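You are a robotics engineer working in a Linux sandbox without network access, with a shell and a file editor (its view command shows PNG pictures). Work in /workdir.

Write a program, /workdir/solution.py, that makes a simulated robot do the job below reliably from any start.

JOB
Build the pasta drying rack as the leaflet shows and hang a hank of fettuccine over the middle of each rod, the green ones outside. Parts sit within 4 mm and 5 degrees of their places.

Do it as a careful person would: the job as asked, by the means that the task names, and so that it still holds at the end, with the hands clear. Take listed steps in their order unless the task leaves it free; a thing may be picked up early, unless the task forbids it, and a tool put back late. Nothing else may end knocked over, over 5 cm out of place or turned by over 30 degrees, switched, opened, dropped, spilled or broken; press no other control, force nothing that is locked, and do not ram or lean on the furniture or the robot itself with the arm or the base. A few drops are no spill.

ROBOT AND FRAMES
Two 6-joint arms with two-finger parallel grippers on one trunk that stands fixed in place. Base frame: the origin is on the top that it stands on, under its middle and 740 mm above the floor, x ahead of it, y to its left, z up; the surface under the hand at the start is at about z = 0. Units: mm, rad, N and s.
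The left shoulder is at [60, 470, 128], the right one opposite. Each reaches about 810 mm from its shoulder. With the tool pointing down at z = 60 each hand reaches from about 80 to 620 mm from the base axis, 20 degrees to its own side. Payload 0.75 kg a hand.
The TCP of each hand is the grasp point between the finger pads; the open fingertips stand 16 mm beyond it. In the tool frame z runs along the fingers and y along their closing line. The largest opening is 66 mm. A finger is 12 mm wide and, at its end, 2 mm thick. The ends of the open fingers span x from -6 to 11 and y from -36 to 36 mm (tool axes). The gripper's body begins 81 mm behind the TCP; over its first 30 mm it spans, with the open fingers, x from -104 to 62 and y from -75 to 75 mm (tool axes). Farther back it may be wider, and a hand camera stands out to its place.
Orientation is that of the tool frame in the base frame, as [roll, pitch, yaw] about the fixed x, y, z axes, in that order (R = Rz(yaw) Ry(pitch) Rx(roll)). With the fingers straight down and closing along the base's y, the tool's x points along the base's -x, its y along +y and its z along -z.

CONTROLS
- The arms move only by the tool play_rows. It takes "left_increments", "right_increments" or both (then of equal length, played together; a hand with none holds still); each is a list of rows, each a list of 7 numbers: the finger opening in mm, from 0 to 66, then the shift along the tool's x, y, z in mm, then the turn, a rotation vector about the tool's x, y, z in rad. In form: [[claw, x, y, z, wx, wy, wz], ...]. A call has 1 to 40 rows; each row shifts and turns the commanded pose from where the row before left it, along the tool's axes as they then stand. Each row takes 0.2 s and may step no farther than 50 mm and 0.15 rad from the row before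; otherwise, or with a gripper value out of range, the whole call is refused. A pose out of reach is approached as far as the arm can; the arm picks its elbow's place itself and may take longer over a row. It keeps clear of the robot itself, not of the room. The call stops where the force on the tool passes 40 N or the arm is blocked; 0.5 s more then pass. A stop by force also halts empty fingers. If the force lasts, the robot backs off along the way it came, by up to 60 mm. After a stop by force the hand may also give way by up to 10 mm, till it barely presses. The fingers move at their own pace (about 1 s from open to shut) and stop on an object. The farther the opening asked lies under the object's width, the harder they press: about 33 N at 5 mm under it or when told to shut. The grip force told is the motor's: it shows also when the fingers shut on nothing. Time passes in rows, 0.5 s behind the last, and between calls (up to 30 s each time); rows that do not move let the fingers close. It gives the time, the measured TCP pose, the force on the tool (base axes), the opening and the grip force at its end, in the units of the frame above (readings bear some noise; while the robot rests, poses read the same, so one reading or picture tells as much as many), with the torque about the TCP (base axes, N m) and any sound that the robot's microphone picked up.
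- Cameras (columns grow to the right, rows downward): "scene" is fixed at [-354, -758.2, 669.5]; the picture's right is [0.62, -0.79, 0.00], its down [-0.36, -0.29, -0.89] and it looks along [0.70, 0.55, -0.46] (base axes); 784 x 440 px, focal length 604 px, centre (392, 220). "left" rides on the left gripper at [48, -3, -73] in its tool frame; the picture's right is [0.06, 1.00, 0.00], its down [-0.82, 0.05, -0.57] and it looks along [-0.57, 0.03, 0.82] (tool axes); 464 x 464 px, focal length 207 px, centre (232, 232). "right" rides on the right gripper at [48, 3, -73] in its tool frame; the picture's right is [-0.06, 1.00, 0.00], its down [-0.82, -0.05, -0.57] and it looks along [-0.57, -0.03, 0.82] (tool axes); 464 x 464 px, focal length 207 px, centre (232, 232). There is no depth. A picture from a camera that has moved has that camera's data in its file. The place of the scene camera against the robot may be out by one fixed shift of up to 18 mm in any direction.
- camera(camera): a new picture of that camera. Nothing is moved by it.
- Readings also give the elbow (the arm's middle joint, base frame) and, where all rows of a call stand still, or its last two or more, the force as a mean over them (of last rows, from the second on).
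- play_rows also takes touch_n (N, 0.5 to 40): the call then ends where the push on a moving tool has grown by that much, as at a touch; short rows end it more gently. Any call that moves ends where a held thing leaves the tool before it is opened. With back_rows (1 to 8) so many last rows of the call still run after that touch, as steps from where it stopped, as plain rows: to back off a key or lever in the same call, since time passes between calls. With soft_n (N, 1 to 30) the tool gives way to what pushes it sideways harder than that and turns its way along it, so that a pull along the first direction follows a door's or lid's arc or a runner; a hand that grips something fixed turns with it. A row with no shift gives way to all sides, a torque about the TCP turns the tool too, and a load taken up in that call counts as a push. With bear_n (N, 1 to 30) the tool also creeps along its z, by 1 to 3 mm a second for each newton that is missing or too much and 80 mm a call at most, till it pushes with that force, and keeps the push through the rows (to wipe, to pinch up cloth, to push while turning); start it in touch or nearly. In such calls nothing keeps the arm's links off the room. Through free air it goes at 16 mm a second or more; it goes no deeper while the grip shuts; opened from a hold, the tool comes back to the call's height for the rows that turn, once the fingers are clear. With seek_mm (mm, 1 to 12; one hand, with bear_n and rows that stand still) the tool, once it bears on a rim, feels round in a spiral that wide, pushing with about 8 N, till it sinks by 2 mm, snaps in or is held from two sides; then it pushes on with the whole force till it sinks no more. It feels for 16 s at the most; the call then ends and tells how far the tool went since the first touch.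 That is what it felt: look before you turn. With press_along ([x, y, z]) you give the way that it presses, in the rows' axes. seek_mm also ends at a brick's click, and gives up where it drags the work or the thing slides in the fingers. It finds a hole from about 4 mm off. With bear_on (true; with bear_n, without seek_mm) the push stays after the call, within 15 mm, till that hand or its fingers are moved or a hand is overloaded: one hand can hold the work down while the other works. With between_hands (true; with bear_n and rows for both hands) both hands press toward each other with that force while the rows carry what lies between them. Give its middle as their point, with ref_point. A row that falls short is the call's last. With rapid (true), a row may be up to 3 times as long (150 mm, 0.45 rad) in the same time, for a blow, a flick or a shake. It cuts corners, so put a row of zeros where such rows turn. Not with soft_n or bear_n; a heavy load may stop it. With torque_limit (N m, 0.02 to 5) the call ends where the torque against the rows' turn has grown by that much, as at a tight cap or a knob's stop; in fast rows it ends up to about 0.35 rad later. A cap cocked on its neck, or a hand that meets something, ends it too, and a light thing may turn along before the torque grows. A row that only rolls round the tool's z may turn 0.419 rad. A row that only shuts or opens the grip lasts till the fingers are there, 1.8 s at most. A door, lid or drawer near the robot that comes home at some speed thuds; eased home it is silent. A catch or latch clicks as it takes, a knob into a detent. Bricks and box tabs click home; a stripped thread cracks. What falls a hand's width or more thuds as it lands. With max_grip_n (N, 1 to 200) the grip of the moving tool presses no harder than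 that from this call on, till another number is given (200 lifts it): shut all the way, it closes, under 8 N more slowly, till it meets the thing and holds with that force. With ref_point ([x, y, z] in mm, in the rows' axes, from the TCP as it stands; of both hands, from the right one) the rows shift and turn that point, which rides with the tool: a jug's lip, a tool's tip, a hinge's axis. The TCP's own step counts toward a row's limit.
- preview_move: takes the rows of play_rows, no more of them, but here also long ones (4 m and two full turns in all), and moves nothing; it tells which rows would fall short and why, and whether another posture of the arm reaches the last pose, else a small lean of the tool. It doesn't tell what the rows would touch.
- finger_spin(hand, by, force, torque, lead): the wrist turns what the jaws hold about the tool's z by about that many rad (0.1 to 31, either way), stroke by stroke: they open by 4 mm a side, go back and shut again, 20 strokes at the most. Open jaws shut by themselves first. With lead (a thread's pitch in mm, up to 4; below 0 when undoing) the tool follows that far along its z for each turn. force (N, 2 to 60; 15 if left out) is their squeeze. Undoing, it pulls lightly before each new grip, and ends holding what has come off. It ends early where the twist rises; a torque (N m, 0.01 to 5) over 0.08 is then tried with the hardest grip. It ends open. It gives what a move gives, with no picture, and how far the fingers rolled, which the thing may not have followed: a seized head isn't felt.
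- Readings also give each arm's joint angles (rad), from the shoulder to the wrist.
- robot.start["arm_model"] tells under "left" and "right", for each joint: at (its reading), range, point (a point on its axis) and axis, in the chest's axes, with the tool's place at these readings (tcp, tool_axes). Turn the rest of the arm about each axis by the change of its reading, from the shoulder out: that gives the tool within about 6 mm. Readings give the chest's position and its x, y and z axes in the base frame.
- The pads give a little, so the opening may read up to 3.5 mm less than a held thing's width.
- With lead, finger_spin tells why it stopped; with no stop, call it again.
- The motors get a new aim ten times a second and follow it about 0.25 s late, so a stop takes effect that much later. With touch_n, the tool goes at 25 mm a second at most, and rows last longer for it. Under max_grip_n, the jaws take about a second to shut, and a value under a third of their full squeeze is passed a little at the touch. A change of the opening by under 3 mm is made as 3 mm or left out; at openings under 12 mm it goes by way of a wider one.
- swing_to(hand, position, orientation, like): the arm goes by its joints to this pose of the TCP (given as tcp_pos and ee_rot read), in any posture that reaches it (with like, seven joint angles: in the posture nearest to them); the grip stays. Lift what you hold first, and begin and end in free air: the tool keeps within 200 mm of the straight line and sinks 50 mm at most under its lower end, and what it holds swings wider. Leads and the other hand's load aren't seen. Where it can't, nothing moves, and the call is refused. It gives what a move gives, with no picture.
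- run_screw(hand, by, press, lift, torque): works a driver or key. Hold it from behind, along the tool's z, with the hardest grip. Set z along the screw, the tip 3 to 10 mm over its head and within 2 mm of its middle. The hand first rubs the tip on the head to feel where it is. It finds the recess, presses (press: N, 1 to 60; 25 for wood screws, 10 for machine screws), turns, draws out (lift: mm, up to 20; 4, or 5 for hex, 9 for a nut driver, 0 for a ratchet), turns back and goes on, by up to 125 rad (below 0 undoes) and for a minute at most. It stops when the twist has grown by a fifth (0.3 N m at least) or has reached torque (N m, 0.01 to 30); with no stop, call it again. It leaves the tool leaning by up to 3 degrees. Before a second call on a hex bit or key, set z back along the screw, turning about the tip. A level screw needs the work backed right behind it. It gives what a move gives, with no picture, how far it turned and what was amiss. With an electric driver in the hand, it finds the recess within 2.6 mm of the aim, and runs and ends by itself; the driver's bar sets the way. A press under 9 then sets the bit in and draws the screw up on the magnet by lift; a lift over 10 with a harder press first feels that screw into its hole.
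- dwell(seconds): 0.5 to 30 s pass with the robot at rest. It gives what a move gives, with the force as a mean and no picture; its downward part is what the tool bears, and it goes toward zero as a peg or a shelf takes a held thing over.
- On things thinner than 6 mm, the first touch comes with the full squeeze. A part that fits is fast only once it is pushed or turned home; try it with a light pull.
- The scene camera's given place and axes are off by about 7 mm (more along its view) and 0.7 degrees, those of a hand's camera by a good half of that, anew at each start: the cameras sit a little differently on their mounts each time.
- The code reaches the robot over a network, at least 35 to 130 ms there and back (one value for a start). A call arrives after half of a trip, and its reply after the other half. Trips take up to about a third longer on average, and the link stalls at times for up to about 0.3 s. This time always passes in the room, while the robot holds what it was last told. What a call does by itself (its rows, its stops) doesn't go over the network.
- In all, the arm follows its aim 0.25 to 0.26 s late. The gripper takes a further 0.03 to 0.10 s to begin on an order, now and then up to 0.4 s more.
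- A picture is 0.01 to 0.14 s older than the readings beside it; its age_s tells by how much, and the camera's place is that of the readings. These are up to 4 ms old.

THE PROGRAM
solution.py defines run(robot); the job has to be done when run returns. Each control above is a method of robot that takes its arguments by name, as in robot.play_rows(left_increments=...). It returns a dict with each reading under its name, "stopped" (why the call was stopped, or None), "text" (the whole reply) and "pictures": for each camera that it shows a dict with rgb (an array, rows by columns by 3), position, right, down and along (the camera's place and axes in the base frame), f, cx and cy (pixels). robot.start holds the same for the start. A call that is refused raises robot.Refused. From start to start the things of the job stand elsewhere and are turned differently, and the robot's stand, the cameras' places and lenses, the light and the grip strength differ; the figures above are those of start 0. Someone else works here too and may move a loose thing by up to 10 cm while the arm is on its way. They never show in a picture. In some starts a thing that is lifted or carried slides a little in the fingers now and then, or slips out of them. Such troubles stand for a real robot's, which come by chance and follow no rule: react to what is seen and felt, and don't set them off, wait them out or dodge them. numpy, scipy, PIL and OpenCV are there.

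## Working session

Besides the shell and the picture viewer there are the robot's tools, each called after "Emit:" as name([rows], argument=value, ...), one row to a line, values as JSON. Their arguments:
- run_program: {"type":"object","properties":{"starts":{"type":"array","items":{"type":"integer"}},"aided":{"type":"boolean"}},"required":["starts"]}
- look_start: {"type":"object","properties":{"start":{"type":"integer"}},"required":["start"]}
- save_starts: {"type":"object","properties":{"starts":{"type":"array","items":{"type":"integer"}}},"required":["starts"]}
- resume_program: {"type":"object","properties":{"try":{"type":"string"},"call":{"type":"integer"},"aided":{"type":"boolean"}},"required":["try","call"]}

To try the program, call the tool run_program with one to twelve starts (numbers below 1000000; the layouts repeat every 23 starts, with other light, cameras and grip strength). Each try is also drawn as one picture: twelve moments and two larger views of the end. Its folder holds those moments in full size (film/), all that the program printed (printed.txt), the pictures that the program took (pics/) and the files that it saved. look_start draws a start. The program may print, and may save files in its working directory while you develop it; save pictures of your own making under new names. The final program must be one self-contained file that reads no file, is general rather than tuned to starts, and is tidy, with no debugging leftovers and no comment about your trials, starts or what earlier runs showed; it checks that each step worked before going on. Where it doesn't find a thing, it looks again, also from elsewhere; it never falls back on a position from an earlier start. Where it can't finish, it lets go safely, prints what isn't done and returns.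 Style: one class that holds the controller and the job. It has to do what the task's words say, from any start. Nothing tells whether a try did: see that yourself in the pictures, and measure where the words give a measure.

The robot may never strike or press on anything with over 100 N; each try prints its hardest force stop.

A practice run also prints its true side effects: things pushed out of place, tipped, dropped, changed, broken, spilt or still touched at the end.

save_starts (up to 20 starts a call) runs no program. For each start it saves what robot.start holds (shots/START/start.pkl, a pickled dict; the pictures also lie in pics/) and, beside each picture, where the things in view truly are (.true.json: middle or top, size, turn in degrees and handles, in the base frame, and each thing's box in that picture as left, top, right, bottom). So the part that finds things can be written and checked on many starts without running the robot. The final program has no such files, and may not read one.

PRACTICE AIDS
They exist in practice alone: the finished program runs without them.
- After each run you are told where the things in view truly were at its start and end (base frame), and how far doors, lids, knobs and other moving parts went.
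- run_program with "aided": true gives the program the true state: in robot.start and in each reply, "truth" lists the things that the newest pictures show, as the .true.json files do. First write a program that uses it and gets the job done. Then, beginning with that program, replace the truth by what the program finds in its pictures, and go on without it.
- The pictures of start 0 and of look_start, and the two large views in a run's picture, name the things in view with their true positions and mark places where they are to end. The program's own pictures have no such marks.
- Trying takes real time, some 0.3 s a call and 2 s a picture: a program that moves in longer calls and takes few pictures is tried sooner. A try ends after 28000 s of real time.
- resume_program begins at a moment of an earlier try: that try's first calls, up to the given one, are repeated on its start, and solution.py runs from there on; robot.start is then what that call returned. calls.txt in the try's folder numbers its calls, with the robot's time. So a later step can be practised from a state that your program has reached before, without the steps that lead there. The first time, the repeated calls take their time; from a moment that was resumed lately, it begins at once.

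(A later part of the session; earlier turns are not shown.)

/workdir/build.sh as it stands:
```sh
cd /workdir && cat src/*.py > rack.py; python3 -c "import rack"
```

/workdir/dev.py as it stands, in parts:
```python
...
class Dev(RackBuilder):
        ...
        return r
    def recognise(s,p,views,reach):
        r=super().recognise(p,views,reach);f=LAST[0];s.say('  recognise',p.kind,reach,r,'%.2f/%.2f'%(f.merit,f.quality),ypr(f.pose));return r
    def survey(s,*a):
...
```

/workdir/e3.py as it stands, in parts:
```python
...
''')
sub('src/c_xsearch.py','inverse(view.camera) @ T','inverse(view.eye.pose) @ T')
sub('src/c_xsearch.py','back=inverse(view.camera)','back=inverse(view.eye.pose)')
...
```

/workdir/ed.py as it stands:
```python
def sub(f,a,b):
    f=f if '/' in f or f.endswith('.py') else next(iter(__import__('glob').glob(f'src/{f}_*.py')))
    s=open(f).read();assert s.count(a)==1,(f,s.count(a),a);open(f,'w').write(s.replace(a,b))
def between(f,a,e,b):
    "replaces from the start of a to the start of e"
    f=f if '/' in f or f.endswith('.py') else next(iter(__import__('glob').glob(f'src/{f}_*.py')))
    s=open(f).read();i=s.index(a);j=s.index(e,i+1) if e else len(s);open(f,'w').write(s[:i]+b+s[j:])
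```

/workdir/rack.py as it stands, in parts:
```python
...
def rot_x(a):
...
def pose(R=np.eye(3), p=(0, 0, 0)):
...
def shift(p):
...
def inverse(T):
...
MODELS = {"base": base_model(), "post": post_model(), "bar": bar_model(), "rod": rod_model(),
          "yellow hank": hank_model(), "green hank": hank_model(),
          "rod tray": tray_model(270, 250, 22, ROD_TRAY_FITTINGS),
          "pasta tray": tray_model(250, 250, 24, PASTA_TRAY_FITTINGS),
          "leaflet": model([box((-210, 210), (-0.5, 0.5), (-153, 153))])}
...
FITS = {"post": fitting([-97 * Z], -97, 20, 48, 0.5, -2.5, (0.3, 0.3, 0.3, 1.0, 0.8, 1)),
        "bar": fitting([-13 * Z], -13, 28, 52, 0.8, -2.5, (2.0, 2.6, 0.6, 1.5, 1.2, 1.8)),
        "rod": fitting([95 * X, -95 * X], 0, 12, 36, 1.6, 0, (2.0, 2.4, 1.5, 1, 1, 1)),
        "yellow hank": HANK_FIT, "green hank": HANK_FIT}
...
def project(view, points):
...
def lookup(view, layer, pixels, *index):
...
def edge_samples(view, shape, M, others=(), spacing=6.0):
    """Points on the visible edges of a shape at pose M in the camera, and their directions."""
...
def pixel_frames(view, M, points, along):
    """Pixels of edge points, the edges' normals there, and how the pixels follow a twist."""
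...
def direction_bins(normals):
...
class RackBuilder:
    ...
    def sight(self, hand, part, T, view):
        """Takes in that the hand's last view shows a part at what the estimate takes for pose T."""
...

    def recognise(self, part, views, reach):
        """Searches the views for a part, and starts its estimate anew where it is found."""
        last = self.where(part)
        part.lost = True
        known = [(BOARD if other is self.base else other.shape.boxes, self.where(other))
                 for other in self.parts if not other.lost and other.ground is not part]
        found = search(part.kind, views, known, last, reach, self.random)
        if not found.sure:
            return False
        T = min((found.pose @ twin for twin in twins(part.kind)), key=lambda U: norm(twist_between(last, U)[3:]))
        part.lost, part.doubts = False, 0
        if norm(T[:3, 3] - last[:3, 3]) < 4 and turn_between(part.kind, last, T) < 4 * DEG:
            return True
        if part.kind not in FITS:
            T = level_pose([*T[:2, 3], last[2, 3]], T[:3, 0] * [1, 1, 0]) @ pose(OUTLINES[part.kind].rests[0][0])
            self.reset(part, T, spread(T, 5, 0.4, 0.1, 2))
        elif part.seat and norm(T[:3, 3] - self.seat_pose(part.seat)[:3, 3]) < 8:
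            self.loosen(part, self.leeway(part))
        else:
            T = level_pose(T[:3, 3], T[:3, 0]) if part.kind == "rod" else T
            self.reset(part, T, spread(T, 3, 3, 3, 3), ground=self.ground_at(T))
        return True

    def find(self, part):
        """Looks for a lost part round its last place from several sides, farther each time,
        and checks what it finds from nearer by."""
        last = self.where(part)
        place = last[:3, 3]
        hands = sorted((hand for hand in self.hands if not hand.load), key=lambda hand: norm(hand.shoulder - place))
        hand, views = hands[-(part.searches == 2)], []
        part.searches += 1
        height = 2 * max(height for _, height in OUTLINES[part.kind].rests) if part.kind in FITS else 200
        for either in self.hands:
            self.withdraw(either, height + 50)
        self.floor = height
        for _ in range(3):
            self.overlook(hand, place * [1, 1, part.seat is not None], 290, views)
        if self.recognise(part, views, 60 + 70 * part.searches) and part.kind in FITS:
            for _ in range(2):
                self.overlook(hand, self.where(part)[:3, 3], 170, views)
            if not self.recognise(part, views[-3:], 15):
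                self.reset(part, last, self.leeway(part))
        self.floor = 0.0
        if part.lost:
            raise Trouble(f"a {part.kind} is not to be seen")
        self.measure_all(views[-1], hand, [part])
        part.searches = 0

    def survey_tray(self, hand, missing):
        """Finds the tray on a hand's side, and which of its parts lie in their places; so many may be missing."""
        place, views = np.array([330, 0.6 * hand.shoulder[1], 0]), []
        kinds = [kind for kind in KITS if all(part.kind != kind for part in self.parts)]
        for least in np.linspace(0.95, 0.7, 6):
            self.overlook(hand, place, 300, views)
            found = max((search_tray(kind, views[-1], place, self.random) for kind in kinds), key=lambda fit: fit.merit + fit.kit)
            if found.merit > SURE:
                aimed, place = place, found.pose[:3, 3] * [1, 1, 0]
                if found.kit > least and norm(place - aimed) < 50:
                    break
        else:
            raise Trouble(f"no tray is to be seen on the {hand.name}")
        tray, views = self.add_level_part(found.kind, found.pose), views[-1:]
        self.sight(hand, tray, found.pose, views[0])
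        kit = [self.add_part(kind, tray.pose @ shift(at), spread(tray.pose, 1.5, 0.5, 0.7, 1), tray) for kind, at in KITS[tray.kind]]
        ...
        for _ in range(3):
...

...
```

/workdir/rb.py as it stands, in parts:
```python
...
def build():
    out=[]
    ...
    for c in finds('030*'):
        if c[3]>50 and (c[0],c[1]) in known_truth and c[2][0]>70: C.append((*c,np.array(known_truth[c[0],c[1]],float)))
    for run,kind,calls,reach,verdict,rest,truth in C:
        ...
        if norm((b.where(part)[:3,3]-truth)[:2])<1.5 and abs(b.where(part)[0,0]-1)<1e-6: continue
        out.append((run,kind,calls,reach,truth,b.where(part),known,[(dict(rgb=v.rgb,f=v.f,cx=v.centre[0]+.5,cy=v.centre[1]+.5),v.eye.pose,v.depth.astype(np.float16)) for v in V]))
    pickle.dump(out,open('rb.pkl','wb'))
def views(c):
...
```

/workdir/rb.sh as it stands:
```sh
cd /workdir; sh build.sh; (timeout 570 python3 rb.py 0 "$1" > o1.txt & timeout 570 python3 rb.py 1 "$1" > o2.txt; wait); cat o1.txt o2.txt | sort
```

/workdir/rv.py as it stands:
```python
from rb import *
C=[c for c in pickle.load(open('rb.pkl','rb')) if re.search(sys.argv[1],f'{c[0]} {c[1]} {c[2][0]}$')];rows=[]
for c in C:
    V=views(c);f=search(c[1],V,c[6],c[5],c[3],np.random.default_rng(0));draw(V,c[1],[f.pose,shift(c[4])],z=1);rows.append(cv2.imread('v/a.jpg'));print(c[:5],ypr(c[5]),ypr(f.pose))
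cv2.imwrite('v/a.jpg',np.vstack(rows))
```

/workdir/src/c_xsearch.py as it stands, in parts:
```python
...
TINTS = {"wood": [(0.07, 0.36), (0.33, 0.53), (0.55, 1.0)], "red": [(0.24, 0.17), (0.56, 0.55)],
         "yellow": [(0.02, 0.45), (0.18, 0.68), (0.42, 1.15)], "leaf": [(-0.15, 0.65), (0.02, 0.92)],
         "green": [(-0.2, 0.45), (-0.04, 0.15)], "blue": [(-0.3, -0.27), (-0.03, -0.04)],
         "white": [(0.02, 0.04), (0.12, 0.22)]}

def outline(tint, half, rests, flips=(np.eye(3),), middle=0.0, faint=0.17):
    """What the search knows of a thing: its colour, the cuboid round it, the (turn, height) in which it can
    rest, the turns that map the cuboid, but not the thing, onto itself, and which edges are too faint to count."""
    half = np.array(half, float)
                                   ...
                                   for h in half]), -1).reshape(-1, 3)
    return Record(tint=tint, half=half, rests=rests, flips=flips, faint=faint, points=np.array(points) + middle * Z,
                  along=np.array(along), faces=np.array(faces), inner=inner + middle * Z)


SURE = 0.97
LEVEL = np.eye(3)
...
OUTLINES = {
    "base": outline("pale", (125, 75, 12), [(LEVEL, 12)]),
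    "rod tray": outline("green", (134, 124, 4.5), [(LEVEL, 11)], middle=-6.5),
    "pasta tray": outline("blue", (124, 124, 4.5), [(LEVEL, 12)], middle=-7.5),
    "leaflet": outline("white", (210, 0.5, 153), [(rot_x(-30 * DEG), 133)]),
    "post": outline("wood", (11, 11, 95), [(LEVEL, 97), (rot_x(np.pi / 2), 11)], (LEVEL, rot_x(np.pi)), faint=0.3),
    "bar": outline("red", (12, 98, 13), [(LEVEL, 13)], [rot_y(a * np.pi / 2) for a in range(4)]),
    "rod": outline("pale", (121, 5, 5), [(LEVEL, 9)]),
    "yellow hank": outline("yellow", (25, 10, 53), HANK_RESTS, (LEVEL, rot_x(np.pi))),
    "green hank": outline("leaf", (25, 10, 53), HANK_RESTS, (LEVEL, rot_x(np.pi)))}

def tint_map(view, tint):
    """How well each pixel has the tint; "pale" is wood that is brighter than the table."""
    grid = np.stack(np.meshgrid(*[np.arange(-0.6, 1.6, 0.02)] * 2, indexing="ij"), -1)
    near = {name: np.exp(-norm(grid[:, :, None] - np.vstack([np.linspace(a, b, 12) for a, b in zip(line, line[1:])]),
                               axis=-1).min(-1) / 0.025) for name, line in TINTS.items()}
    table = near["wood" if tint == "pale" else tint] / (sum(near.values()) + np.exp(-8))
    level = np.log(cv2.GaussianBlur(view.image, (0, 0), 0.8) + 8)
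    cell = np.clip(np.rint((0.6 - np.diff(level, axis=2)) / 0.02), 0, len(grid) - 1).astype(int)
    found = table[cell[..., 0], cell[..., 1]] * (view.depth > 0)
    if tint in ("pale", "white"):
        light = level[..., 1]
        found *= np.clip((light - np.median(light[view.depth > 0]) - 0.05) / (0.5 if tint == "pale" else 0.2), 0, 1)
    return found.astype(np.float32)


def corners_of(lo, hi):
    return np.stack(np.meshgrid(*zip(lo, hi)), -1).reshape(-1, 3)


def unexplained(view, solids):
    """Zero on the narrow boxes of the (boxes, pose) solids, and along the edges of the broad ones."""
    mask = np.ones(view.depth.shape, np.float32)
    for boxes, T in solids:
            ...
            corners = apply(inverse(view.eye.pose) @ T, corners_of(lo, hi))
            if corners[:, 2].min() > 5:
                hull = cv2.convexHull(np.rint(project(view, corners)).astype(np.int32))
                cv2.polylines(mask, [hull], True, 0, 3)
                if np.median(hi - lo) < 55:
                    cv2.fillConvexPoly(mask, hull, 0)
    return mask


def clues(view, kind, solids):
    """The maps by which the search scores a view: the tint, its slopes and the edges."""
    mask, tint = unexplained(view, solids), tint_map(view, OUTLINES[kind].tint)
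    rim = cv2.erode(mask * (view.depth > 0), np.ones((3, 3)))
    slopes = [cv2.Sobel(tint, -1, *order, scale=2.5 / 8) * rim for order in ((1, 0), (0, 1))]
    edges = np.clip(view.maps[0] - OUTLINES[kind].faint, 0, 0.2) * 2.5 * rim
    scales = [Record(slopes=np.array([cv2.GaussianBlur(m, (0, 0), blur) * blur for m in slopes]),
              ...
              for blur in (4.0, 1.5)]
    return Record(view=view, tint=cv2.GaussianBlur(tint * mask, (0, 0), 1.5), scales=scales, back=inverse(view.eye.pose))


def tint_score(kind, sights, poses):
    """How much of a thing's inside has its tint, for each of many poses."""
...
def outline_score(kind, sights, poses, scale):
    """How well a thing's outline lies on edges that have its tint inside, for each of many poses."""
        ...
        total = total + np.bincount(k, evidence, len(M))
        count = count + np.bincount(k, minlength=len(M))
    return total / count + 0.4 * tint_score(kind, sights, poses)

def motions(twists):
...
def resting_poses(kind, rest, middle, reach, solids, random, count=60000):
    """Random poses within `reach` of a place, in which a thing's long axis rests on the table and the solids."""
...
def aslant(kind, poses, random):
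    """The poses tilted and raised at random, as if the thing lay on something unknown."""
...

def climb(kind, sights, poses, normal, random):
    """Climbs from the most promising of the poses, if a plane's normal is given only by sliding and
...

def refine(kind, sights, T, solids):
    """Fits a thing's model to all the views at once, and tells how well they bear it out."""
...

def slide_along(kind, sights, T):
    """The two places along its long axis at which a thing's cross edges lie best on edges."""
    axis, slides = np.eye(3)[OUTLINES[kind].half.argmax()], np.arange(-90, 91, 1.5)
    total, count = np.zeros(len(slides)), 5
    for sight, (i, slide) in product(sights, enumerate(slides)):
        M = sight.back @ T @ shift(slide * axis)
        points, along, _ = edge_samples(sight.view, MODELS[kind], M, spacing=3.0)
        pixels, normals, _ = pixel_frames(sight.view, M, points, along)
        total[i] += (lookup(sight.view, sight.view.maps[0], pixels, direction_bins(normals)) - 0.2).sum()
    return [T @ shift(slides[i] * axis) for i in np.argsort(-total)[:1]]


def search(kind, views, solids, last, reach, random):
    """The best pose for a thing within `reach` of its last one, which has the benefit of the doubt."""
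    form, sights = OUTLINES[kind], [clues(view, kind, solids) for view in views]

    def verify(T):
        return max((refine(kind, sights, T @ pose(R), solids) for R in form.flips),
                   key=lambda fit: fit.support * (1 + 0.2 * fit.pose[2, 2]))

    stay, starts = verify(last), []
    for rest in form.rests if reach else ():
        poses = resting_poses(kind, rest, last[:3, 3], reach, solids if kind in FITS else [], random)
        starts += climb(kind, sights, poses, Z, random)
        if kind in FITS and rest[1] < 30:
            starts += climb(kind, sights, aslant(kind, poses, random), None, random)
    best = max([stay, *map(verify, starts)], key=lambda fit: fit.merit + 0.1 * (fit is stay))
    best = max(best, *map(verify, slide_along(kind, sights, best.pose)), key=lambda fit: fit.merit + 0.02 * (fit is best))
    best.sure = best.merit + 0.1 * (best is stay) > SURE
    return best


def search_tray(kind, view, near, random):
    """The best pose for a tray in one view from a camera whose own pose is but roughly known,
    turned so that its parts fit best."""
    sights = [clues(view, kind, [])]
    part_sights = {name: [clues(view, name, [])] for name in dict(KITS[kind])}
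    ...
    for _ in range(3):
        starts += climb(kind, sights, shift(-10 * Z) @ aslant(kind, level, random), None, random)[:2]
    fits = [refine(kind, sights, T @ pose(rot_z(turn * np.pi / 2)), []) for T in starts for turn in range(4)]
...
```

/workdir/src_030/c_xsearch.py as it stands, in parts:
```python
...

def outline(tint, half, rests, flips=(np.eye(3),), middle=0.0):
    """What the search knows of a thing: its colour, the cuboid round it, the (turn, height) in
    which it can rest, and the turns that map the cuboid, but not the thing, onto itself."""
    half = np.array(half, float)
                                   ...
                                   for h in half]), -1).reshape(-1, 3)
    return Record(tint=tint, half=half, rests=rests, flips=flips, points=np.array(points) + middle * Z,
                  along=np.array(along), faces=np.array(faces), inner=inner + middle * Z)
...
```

View /workdir/v/a.jpg

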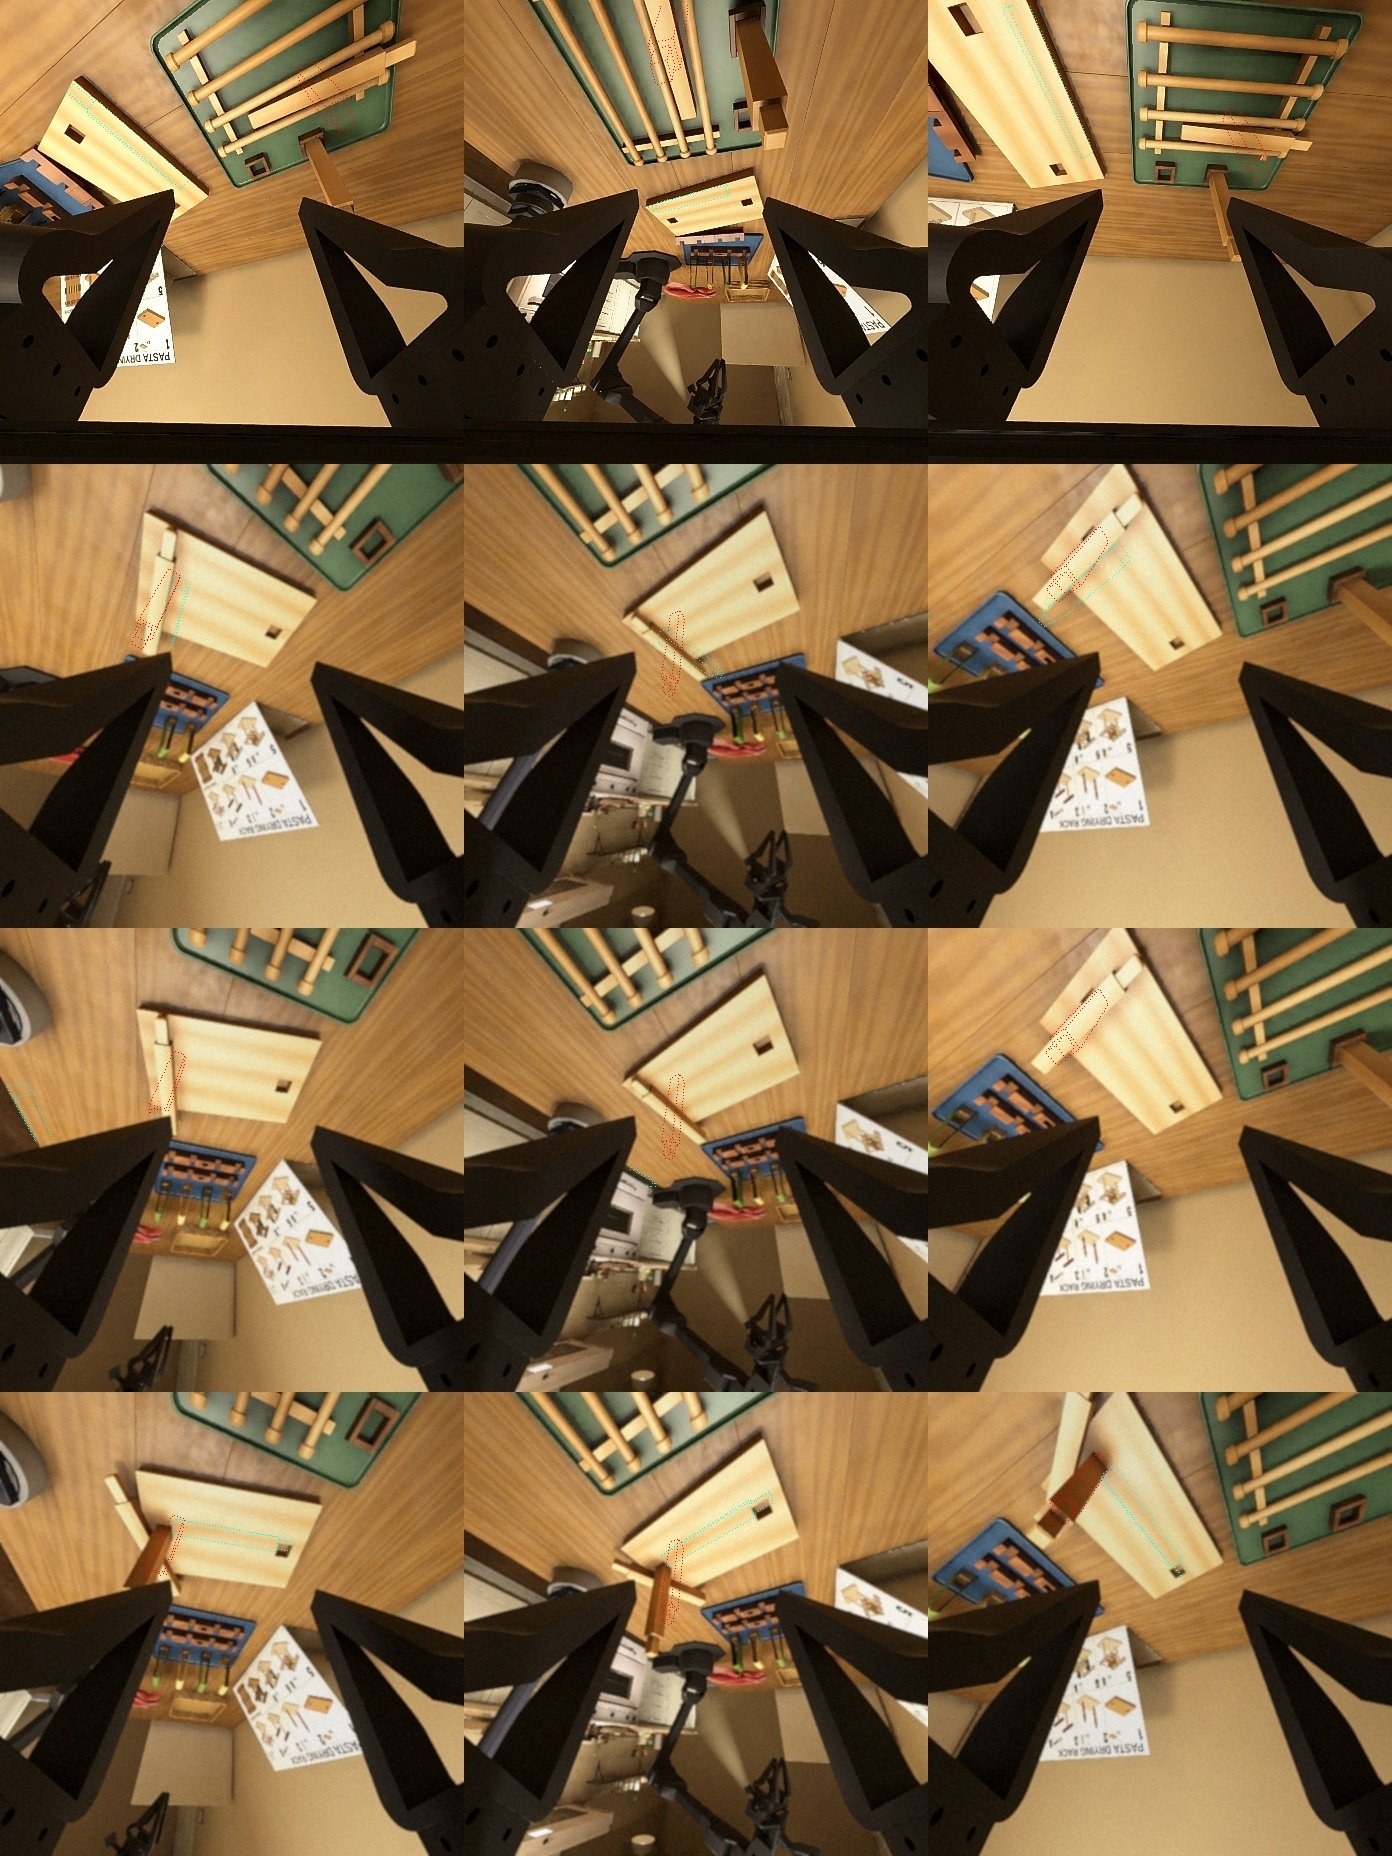

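```bash
cd /workdir && cp -r src src_031 && sed -i "s/if c\[3\]>50 and (c\[0\],c\[1\]) in known_truth and c\[2\]\[0\]>70/if c[3]>50 and (c[0],c[1]) in known_truth and 70<c[2][0]<200/; s/v.depth.astype(np.float16)/np.minimum(v.depth,6e4).astype(np.float16)/" rb.py && python3 rb.py build && python3 - <<'EOF'
from ed import *
f='src/c_xsearch.py'
between(f,'def tint_map(','def corners_of(','''def tint_map(view, tint):
    """How well each pixel has the tint. "Pale" is wood that is brighter than the table, and turns
    yellow where it is overexposed; "wood" may be pale or shaded."""
    grid = np.stack(np.meshgrid(*[np.arange(-0.6, 1.6, 0.02)] * 2, indexing="ij"), -1)
    near = {name: np.exp(-norm(grid[:, :, None] - np.vstack([np.linspace(a, b, 12) for a, b in zip(line, line[1:])]),
                               axis=-1).min(-1) / 0.025) for name, line in TINTS.items()}
    level = np.log(cv2.GaussianBlur(view.image, (0, 0), 0.8) + 8)
    cell = np.clip(np.rint((0.6 - np.diff(level, axis=2)) / 0.02), 0, len(grid) - 1).astype(int)
    light = level[..., 1] - np.median(level[view.depth > 0, 1]) - 0.05

    def share(name):
        return (near[name] / (sum(near.values()) + np.exp(-8)))[cell[..., 0], cell[..., 1]]

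    if tint in ("wood", "pale"):
        found = share("wood") + share("yellow") * (view.image[..., 0] > 245)
        found *= np.interp(light, (0, 0.5), (0.5 if tint == "wood" else 0, 1))
    else:
        found = share(tint) * (np.clip(light / 0.2, 0, 1) if tint == "white" else 1)
    return (found * (view.depth > 0)).astype(np.float32)


''')
between(f,'            if corners[:, 2].min() > 5:','    return mask','''            if corners[:, 2].min() > 5:
                pixels = np.rint(project(view, corners)).astype(np.int32)
                cv2.polylines(mask, pixels[[(a, a | b) for a in range(8) for b in (1, 2, 4)], :], False, 0, 3)
                if np.median(hi - lo) < 55:
                    cv2.fillConvexPoly(mask, cv2.convexHull(pixels), 0)
''')
between(f,'def climb(','def refine(','''def leaders(kind, poses, scores, count):
    """The poses with the best scores, but only one for each place and direction."""
    poses = poses[np.argsort(-scores)]
    axis = poses[:, :3, OUTLINES[kind].half.argmax()]
    cells = np.c_[poses[:, :3, 3] // 25, np.rint(4 * axis * np.sign(axis[:, :1] + 1e-9))]
    return poses[np.sort(np.unique(cells, axis=0, return_index=True)[1])[:count]]


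def climb(kind, sights, poses, normal, random, count=3):
    """Climbs from the most promising of the poses, if a plane's normal is given only by sliding and
    turning in that plane; gives the best few that differ."""
    half = OUTLINES[kind].half
    steps = np.r_[3 + 0.06 * half, np.minimum(6 / np.maximum(np.roll(half, 1), np.roll(half, 2)), 0.25)]
    poses = poses[np.argsort(-tint_score(kind, sights, poses) - 0.2 * random.random(len(poses)))[:10000]]
    scores = outline_score(kind, sights, poses, 0)
    for stage in range(14):
        poses = leaders(kind, poses, scores, int(300 * 0.7 ** stage) + 50)
        size = (len(poses), 16, 6)
        twists = random.normal(size=size) * steps * 0.85 ** stage * (random.random(size) < 0.6)
        twists[:, 0] = 0
        if normal is not None:
            up = (normal @ poses[:, :3, :3])[:, None]
            twists[..., :3] -= up * (twists[..., :3] * up).sum(-1, keepdims=True)
            twists[..., 3:] = up * (twists[..., 3:] * up).sum(-1, keepdims=True)
        tries = poses[:, None] @ motions(twists.reshape(-1, 6)).reshape(-1, 16, 4, 4)
        scores = outline_score(kind, sights, tries.reshape(-1, 4, 4), int(stage > 6)).reshape(-1, 16)
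        poses, scores = tries[np.arange(len(tries)), scores.argmax(1)], scores.max(1)
    found = []
    for T in poses[np.argsort(-scores)]:
        if all(norm(T[:3, 3] - U[:3, 3]) > 8 or abs(T[:3, half.argmax()] @ U[:3, half.argmax()]) < 0.98 for U in found):
            found.append(T)
    return found[:count]


''')
sub(f,'starts += climb(kind, sights, poses, Z, random)','starts += climb(kind, sights, poses, Z, random, 8)')
sub(f,'starts += climb(kind, sights, aslant(kind, poses, random), None, random)','starts += climb(kind, sights, aslant(kind, poses, random), None, random, 8)')
sub(f,'aslant(kind, level, random), None, random)[:2]','aslant(kind, level, random), None, random, 2)')
EOF
sh rb.sh 'rod|post'
```

```text
post 030 120 105 340 -0.93 -0.89 -0.90 5.4s
post 030 120 74 130 +1.19 +1.19 +1.19 7.1s
post 030 120 87 200 +1.06 +1.05 -1.01 7.0s
post 030 120 96 270 +1.20 +1.21 +1.20 7.4s
post 031 121 78 130 +0.98 +0.98 +0.98 6.7s
post 031 122 111 130 +1.12 +1.12 +1.11 7.2s
post 031 122 118 200 +1.07 -0.97 +1.07 5.9s
post 031 122 186 130 -1.26 -1.26 -1.26 7.4s
post 031 123 135 130 +1.04 +1.04 +0.95 6.5s
post 031 123 216 130 +1.02 +1.02 +1.02 7.2s
post 031 124 107 130 -0.79 -0.79 -0.84 6.9s
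post 031 124 162 130 +1.04 +1.04 +1.04 6.8s
post 031 125 107 130 +1.06 +1.06 +1.06 7.0s
post 031 125 169 130 +1.14 +1.14 +1.14 7.9s
rod 030 118 169 130 +1.18 +1.18 +1.17 3.7s
rod 030 118 178 200 +1.24 +1.24 +1.24 3.8s
rod 031 121 104 130 +1.06 +1.04 +1.07 3.2s
rod 031 121 111 200 +1.05 +1.07 +1.06 3.3s
rod 031 121 49 130 +1.19 +1.20 +1.19 3.5s
rod 031 122 83 130 +1.24 +1.25 +1.24 3.5s
rod 031 123 162 130 +1.19 +1.19 +1.19 3.5s
rod 031 123 54 130 +1.25 +1.25 +1.25 3.6s
rod 031 124 134 130 +1.20 +1.24 +1.26 3.4s
rod 031 124 189 130 +1.20 +1.20 +1.20 3.4s
rod 031 125 134 130 -0.84 -1.00 -0.86 3.4s
rod 031 125 141 200 -0.87 -0.90 -0.90 3.4s
rod 031 125 196 130 +1.29 +1.29 +1.17 3.4s
```

```bash
cd /workdir && python3 - <<'EOF'
from ed import *
f='src/c_xsearch.py'
sub(f,'''np.interp(light, (0, 0.5), (0.5 if tint == "wood" else 0, 1))''','''np.interp(light, (-0.3, 0.1, 0.5), (1, 0.55, 1)) if tint == "wood" else np.clip(light / 0.5, 0, 1)''')
EOF
sh rb.sh 'post'; python3 rv.py '124 post 107|121 post 78'
```

```text
post 030 120 105 340 -0.97 -0.97 -0.95 4.8s
post 030 120 74 130 +1.19 +1.19 +1.19 6.9s
post 030 120 87 200 -0.57 -1.02 -1.02 6.4s
post 030 120 96 270 +1.22 +1.22 +1.22 5.9s
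post 031 121 78 130 +1.03 +1.03 +1.03 7.8s
post 031 122 111 130 +1.12 +1.11 +1.12 7.5s
post 031 122 118 200 -0.93 -0.90 -0.92 6.1s
post 031 122 186 130 -1.26 -1.26 -1.26 7.6s
post 031 123 135 130 +1.06 +1.06 -0.62 6.5s
post 031 123 216 130 +1.06 +1.06 +1.06 7.2s
post 031 124 107 130 +1.30 +1.30 +1.30 6.6s
post 031 124 162 130 +1.09 +1.09 +1.09 6.6s
post 031 125 107 130 +1.12 +1.12 +1.11 7.0s
post 031 125 169 130 +1.22 +1.22 +1.22 7.1s
('031_start121', 'post', [78, 80, 82], 130, array([417., 170., 101.])) (417,165,144 y-91 t1) (419,166,101 y-92 t1)
('031_start124', 'post', [107, 109, 111], 130, array([393.,   1., 121.])) (396,2,196 y-90 t0) (396,1,121 y-0 t1)
```

View /workdir/v/a.jpg

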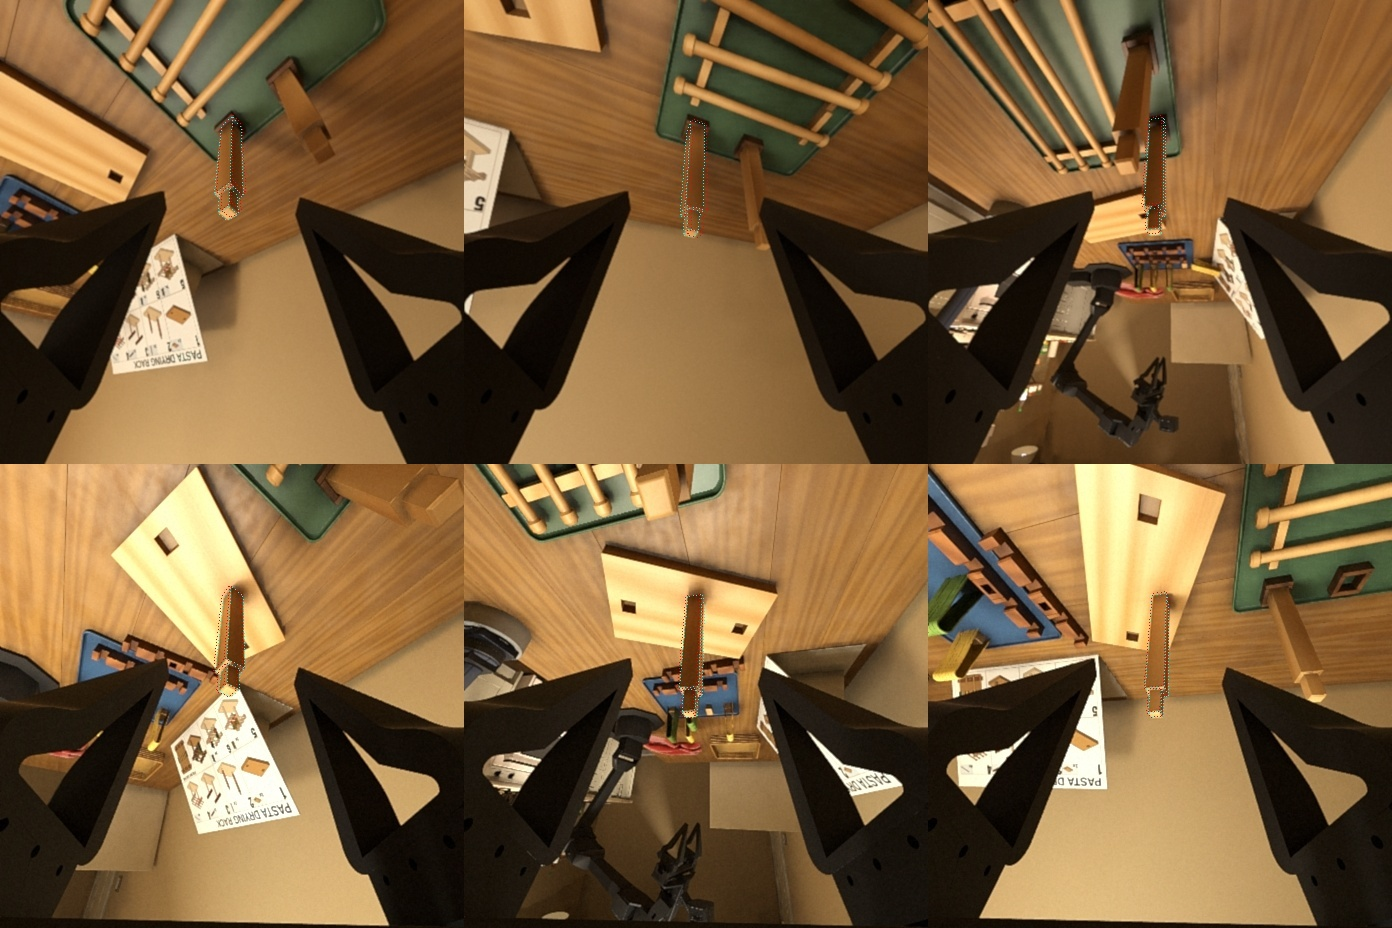

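```bash
cd /workdir && grep -n "rests\|clues(\|\.tint\b\|faint" src/*.py dev.py | grep -v "^src/c_xsearch.py.*OUTLINES = " && python3 - <<'EOF'
from ed import *
f='src/c_xsearch.py'
sub(f,'''def outline(tint, half, rests, flips=(np.eye(3),), middle=0.0, faint=0.17):
    """What the search knows of a thing: its colour, the cuboid round it, the (turn, height) in which it can
    rest, the turns that map the cuboid, but not the thing, onto itself, and which edges are too faint to count."""''',
'''def outline(tint, half, rests, flips=(np.eye(3),), middle=0.0):
    """What the search knows of a thing: its colour, the cuboid round it, the (turn, height) in which it can
    rest, and the turns that map the cuboid, but not the thing, onto itself."""''')
sub(f,'flips=flips, faint=faint, points','flips=flips, points')
sub(f,', (LEVEL, rot_x(np.pi)), faint=0.3),',', (LEVEL, rot_x(np.pi))),')
sub(f,'''"Pale" is wood that is brighter than the table, and turns
    yellow where it is overexposed; "wood" may be pale or shaded."""''','''"Pale" is wood that is brighter than the table;
    it turns yellow where it is overexposed."""''')
sub(f,'''    if tint in ("wood", "pale"):
        found = share("wood") + share("yellow") * (view.image[..., 0] > 245)
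        found *= np.interp(light, (-0.3, 0.1, 0.5), (1, 0.55, 1)) if tint == "wood" else np.clip(light / 0.5, 0, 1)
''','''    if tint == "pale":
        found = (share("wood") + share("yellow") * (view.image[..., 0] > 245)) * np.clip(light / 0.5, 0, 1)
''')
sub(f,'''def clues(view, kind, solids):
    """The maps by which the search scores a view: the tint, its slopes and the edges."""
    mask, tint = unexplained(view, solids), tint_map(view, OUTLINES[kind].tint)
''','''def clues(view, kind, solids, lying=False):
    """The maps by which the search scores a view: the tint, its slopes and the edges. A post
    that lies catches the light, and has to be told from the grain of the base."""
    tint, faint = ("pale", 0.3) if lying and kind == "post" else (OUTLINES[kind].tint, 0.17)
    mask, tint = unexplained(view, solids), tint_map(view, tint)
''')
sub(f,'view.maps[0] - OUTLINES[kind].faint','view.maps[0] - faint')
between(f,'def slide_along(','def search_tray(','''def slide_along(kind, sights, T):
    """The place along its long axis at which a thing's edges lie best on edges."""
    def score(U, sight):
        points, along, _ = edge_samples(sight.view, MODELS[kind], sight.back @ U, spacing=3.0)
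        pixels, normals, _ = pixel_frames(sight.view, sight.back @ U, points, along)
        return (lookup(sight.view, sight.view.maps[0], pixels, direction_bins(normals)) - 0.2).sum()

    axis = np.eye(3)[OUTLINES[kind].half.argmax()]
    return max((T @ shift(slide * axis) for slide in np.arange(-90, 91, 1.5)),
               key=lambda U: sum(score(U, sight) for sight in sights))


def search(kind, views, solids, last, reach, random):
    """The best pose for a thing within `reach` of its last one, which has the benefit of the doubt."""
    form = OUTLINES[kind]
    upright, lying = ([clues(view, kind, solids, flat) for view in views] for flat in (False, True))

    def verify(T):
        sights = upright if abs(T[2, 2]) > 0.7 else lying
        fit = max((refine(kind, sights, T @ pose(R), solids) for R in form.flips),
                  key=lambda fit: fit.support * (1 + 0.2 * fit.pose[2, 2]))
        fit.merit += 0.1 if T is last else 0.4 * min(tint_score(kind, sights, fit.pose[None])[0] / 0.15 - 1, 0)
        return fit

    starts = [last]
    for rest in form.rests if reach else ():
        poses = resting_poses(kind, rest, last[:3, 3], reach, solids if kind in FITS else [], random)
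        starts += climb(kind, lying if rest[1] < 30 else upright, poses, Z, random, 8)
        if kind in FITS and rest[1] < 30:
            starts += climb(kind, lying, aslant(kind, poses, random), None, random, 8)
    best = max(map(verify, starts), key=lambda fit: fit.merit)
    slid = verify(slide_along(kind, upright, best.pose))
    return slid if slid.merit > best.merit + 0.02 else best


''')
sub('e','def recognise(self, part, views, reach):','def recognise(self, part, views, reach, least=SURE):')
sub('e','if not found.sure:','if found.merit < least:')
sub('e','''        if self.recognise(part, views, 60 + 70 * part.searches) and part.kind in FITS:''','''        if self.recognise(part, views, 60 + 70 * part.searches, SURE - 0.07 * (part.kind in FITS)) and part.kind in FITS:''')
sub('e','if not self.recognise(part, views[-3:], 15):','if not self.recognise(part, views[-3:], 15, SURE + 0.06):')
sub('dev.py','''    def recognise(s,p,views,reach):
        r=super().recognise(p,views,reach);''','''    def recognise(s,p,views,reach,*a):
        r=super().recognise(p,views,reach,*a);''')
EOF
sh rb.sh 'post|hank|bar'
```

```text
src/c_xsearch.py:12:def outline(tint, half, rests, flips=(np.eye(3),), middle=0.0, faint=0.17):
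src/c_xsearch.py:14:    rest, the turns that map the cuboid, but not the thing, onto itself, and which edges are too faint to count."""
src/c_xsearch.py:27:    return Record(tint=tint, half=half, rests=rests, flips=flips, faint=faint, points=np.array(points) + middle * Z,
src/c_xsearch.py:39:    "post": outline("wood", (11, 11, 95), [(LEVEL, 97), (rot_x(np.pi / 2), 11)], (LEVEL, rot_x(np.pi)), faint=0.3),
src/c_xsearch.py:85:def clues(view, kind, solids):
src/c_xsearch.py:87:    mask, tint = unexplained(view, solids), tint_map(view, OUTLINES[kind].tint)
src/c_xsearch.py:90:    edges = np.clip(view.maps[0] - OUTLINES[kind].faint, 0, 0.2) * 2.5 * rim
src/c_xsearch.py:104:        total = total + (seen * lookup(sight.view, sight.tint, project(sight.view, points))).sum(1)
src/c_xsearch.py:151:    """Random poses within `reach` of a place, in which a thing's long axis rests on the table and the solids."""
src/c_xsearch.py:243:    form, sights = OUTLINES[kind], [clues(view, kind, solids) for view in views]
src/c_xsearch.py:250:    for rest in form.rests if reach else ():
src/c_xsearch.py:264:    sights = [clues(view, kind, [])]
src/c_xsearch.py:265:    part_sights = {name: [clues(view, name, [])] for name in dict(KITS[kind])}
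src/c_xsearch.py:266:    level, starts = resting_poses(kind, OUTLINES[kind].rests[0], near, 220, [], random), []
src/d_core.py:294:        last, sights = self.where(part), [clues(view, part.kind, [])]
src/e_find.py:34:        turn, height = OUTLINES[kind].rests[0]
src/e_find.py:60:            T = level_pose([*T[:2, 3], last[2, 3]], T[:3, 0] * [1, 1, 0]) @ pose(OUTLINES[part.kind].rests[0][0])
src/e_find.py:77:        height = 2 * max(height for _, height in OUTLINES[part.kind].rests) if part.kind in FITS else 200
src/f_plan.py:95:            rests = OUTLINES[kind].rests
src/f_plan.py:96:            turn, height = rests[self.random.integers(len(rests))]
bar 031 121 142 130 +1.31 +1.31 +1.31 10.5s
bar 031 122 55 130 +1.25 +1.25 +1.25 10.5s
bar 031 123 80 130 +1.31 +1.31 +1.31 10.1s
bar 031 125 79 130 +1.23 +1.23 +1.23 9.7s
green hank 031 121 194 130 +1.22 +1.22 +1.22 8.9s
green hank 031 122 146 130 +1.26 +1.26 +1.26 7.8s
green hank 031 123 188 130 +1.18 +1.18 +1.18 8.9s
green hank 031 124 79 130 +1.27 +1.26 +1.26 8.7s
green hank 031 125 52 130 +1.29 +1.28 +1.28 9.5s
post 030 120 105 340 +1.01 +1.01 +1.00 6.2s
post 030 120 74 130 +1.19 +1.19 +1.19 7.7s
post 030 120 87 200 +1.05 +1.04 +1.06 7.5s
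post 030 120 96 270 +1.19 +1.19 +1.19 6.8s
post 031 121 78 130 +1.06 +1.06 +1.06 7.3s
post 031 122 111 130 +1.10 +1.10 +1.09 7.2s
post 031 122 118 200 +1.06 +1.06 +1.06 6.0s
post 031 122 186 130 -1.25 -1.25 -1.25 7.3s
post 031 123 135 130 +1.17 +1.17 +1.17 6.3s
post 031 123 216 130 +1.11 +1.11 +1.11 7.5s
post 031 124 107 130 +1.33 +1.33 +1.33 6.8s
post 031 124 162 130 +1.11 +1.11 +1.11 6.8s
post 031 125 107 130 +1.14 +1.14 +1.14 7.6s
post 031 125 169 130 +1.25 +1.25 +1.25 8.2s
yellow hank 031 121 168 130 +1.25 +1.25 +1.24 8.5s
yellow hank 031 122 223 130 +1.18 +1.18 +1.18 8.2s
yellow hank 031 123 107 130 +1.29 +1.29 +1.29 7.8s
yellow hank 031 124 51 130 +1.16 +1.16 +1.15 8.6s
yellow hank 031 125 222 130 +1.11 +1.12 +1.12 7.8s
```

```bash
cd /workdir && python3 - <<'EOF'
from ed import *
f='src/c_xsearch.py'
sub(f,'def verify(T):','def verify(T, benefit):')
sub(f,'''        fit.merit += 0.1 if T is last else 0.4 * min(tint_score(kind, sights, fit.pose[None])[0] / 0.15 - 1, 0)
''','''        fit.benefit = benefit
        fit.merit += benefit or 0.4 * min(tint_score(kind, sights, fit.pose[None])[0] / 0.1 - 1, 0)
''')
sub(f,'''    best = max(map(verify, starts), key=lambda fit: fit.merit)
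    slid = verify(slide_along(kind, upright, best.pose))
''','''    best = max((verify(T, 0.1 * (T is last)) for T in starts), key=lambda fit: fit.merit)
    slid = verify(slide_along(kind, upright, best.pose), best.benefit)
''')
sub('e','''                if found.merit > SURE:
                    self.base = self.base or''','''                if found.merit - found.benefit > SURE:
                    self.base = self.base or''')
sub(f,'scales=scales, back=inverse(view.eye.pose))','''scales=scales,
                  weight=0.4 + 0.6 * mask, back=inverse(view.eye.pose))''')
sub(f,'count = count + np.bincount(k, minlength=len(M))','count = count + np.bincount(k, lookup(view, sight.weight, pixels), len(M))')
EOF
sh rb.sh 'rod|post'
```

```text
post 030 120 105 340 +1.05 +1.05 +1.06 5.9s
post 030 120 74 130 +1.23 +1.22 +1.22 6.9s
post 030 120 87 200 +1.10 +1.09 +1.09 7.0s
post 030 120 96 270 +1.21 +1.20 +1.21 6.5s
post 031 121 78 130 +1.20 +1.20 +1.20 7.1s
post 031 122 111 130 +1.14 +1.14 +1.14 7.4s
post 031 122 118 200 +1.10 +1.10 +1.11 6.4s
post 031 122 186 130 -1.32 -1.32 -1.32 7.3s
post 031 123 135 130 +1.30 +1.30 +1.30 6.2s
post 031 123 216 130 +1.26 +1.26 +1.26 7.2s
post 031 124 107 130 +1.33 +1.33 +1.33 6.3s
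post 031 124 162 130 +1.26 +1.26 +1.26 6.4s
post 031 125 107 130 +1.28 +1.28 +1.28 7.1s
post 031 125 169 130 +1.30 +1.30 +1.30 7.5s
rod 030 118 169 130 +1.18 +1.19 +1.19 3.7s
rod 030 118 178 200 +1.23 +1.24 +1.23 3.7s
rod 031 121 104 130 +1.12 +1.11 +1.11 3.5s
rod 031 121 111 200 +1.10 +1.09 +1.11 3.5s
rod 031 121 49 130 +1.19 +1.20 +1.19 3.7s
rod 031 122 83 130 +1.24 +1.24 +1.23 3.7s
rod 031 123 162 130 +1.19 +1.19 +1.19 3.6s
rod 031 123 54 130 +1.24 +1.22 +1.24 3.8s
rod 031 124 134 130 +1.25 +1.24 +1.20 3.5s
rod 031 124 189 130 +1.20 +1.20 +1.20 3.5s
rod 031 125 134 130 +1.04 -1.03 +1.04 3.6s
rod 031 125 141 200 +0.94 -0.95 -0.95 3.7s
rod 031 125 196 130 +1.30 +1.29 +1.29 3.5s
```

```bash
cd /workdir && sh build.sh && sed -n '/^def clues/,/^def tint_score/p;/^def search(/,$p' src/c_xsearch.py && (timeout 560 python3 tb.py 0 > o1.txt & timeout 560 python3 tb.py 1 > o2.txt; wait); cat o1.txt o2.txt | awk '{split($4,a,"/");split($5,b,"/"); if (a[3]<0.97||b[3]<0.97) print}'
```

```text
def clues(view, kind, solids, lying=False):
    """The maps by which the search scores a view: the tint, its slopes and the edges. A post
    that lies catches the light, and has to be told from the grain of the base."""
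    tint, faint = ("pale", 0.3) if lying and kind == "post" else (OUTLINES[kind].tint, 0.17)
    mask, tint = unexplained(view, solids), tint_map(view, tint)
    rim = cv2.erode(mask * (view.depth > 0), np.ones((3, 3)))
    slopes = [cv2.Sobel(tint, -1, *order, scale=2.5 / 8) * rim for order in ((1, 0), (0, 1))]
    edges = np.clip(view.maps[0] - faint, 0, 0.2) * 2.5 * rim
    scales = [Record(slopes=np.array([cv2.GaussianBlur(m, (0, 0), blur) * blur for m in slopes]),
                     edges=np.array([cv2.GaussianBlur(m, (0, 0), 0.8 * blur) * blur for m in edges]))
              for blur in (4.0, 1.5)]
    return Record(view=view, tint=cv2.GaussianBlur(tint * mask, (0, 0), 1.5), scales=scales,
                  weight=0.4 + 0.6 * mask, back=inverse(view.eye.pose))


def tint_score(kind, sights, poses):
def search(kind, views, solids, last, reach, random):
    """The best pose for a thing within `reach` of its last one, which has the benefit of the doubt."""
    form = OUTLINES[kind]
    upright, lying = ([clues(view, kind, solids, flat) for view in views] for flat in (False, True))

    def verify(T, benefit):
        sights = upright if abs(T[2, 2]) > 0.7 else lying
        fit = max((refine(kind, sights, T @ pose(R), solids) for R in form.flips),
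                  key=lambda fit: fit.support * (1 + 0.2 * fit.pose[2, 2]))
        fit.benefit = benefit
        fit.merit += benefit or 0.4 * min(tint_score(kind, sights, fit.pose[None])[0] / 0.1 - 1, 0)
        return fit

    starts = [last]
    for rest in form.rests if reach else ():
        poses = resting_poses(kind, rest, last[:3, 3], reach, solids if kind in FITS else [], random)
        starts += climb(kind, lying if rest[1] < 30 else upright, poses, Z, random, 8)
        if kind in FITS and rest[1] < 30:
            starts += climb(kind, lying, aslant(kind, poses, random), None, random, 8)
    best = max((verify(T, 0.1 * (T is last)) for T in starts), key=lambda fit: fit.merit)
    slid = verify(slide_along(kind, upright, best.pose), best.benefit)
    return slid if slid.merit > best.merit + 0.02 else best


def search_tray(kind, view, near, random):
    """The best pose for a tray in one view from a camera whose own pose is but roughly known,
    turned so that its parts fit best."""
    sights = [clues(view, kind, [])]
    part_sights = {name: [clues(view, name, [])] for name in dict(KITS[kind])}
    level, starts = resting_poses(kind, OUTLINES[kind].rests[0], near, 220, [], random), []
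    for _ in range(3):
        starts += climb(kind, sights, shift(-10 * Z) @ aslant(kind, level, random), None, random, 2)
    fits = [refine(kind, sights, T @ pose(rot_z(turn * np.pi / 2)), []) for T in starts for turn in range(4)]
    for fit in fits:
        fit.kind = kind
        fit.kit = np.mean([refine(name, part_sights[name], fit.pose @ shift(at), []).merit for name, at in KITS[kind]])
        fit.merit *= tilt_of(fit.pose) < 12 * DEG
    return max(fits, key=lambda fit: fit.merit + fit.kit)
79
029_start105 5 r 1.15/0.83/0.98 1.18/0.83/0.96 (350,261,8 y-84 t2) 5.4
031_start122 16 p 1.20/0.80/0.80 1.21/0.81/0.80 (326,-391,9 y-103 t2) 4.8
031_start123 16 p 1.17/0.77/0.83 1.14/0.76/0.83 (329,-423,19 y-91 t6) 5.0
031_start124 16 p 1.24/0.84/0.95 1.24/0.84/0.94 (328,-348,8 y-87 t3) 5.7
79
026_start36 14 p 1.26/0.86/0.86 1.18/0.78/0.86 (328,-353,6 y-89 t2) 4.9
026_start38 14 p 1.13/0.73/0.94 1.19/0.79/1.02 (342,-325,11 y-89 t4) 5.3
026_start39 14 p 1.03/0.64/0.74 1.17/0.77/0.99 (325,-345,10 y-92 t1) 5.2
027_start41 12 p 1.03/0.68/0.83 1.05/0.67/0.81 (317,-389,22 y-89 t7) 4.1
027_start41 23 p 1.15/0.75/0.96 1.15/0.75/0.96 (309,-397,10 y-92 t2) 5.1
027_start42 14 p 1.14/0.74/0.92 1.18/0.78/0.92 (317,-386,11 y-91 t3) 4.8
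027_start44 14 p 1.06/0.66/0.97 1.07/0.67/0.85 (336,-323,15 y-94 t9) 5.4
029_start105 14 p 1.27/0.87/0.89 1.26/0.86/0.89 (327,-353,5 y-89 t2) 5.1
029_start112 14 p 1.20/0.80/0.59 1.19/0.79/0.58 (345,-418,10 y-4 t3) 4.5
031_start121 14 p 1.26/0.86/0.92 1.26/0.86/1.05 (327,-329,9 y-94 t6) 5.4
031_start124 14 p 1.20/0.80/0.82 1.21/0.81/0.82 (323,-340,9 y-87 t3) 5.3
```

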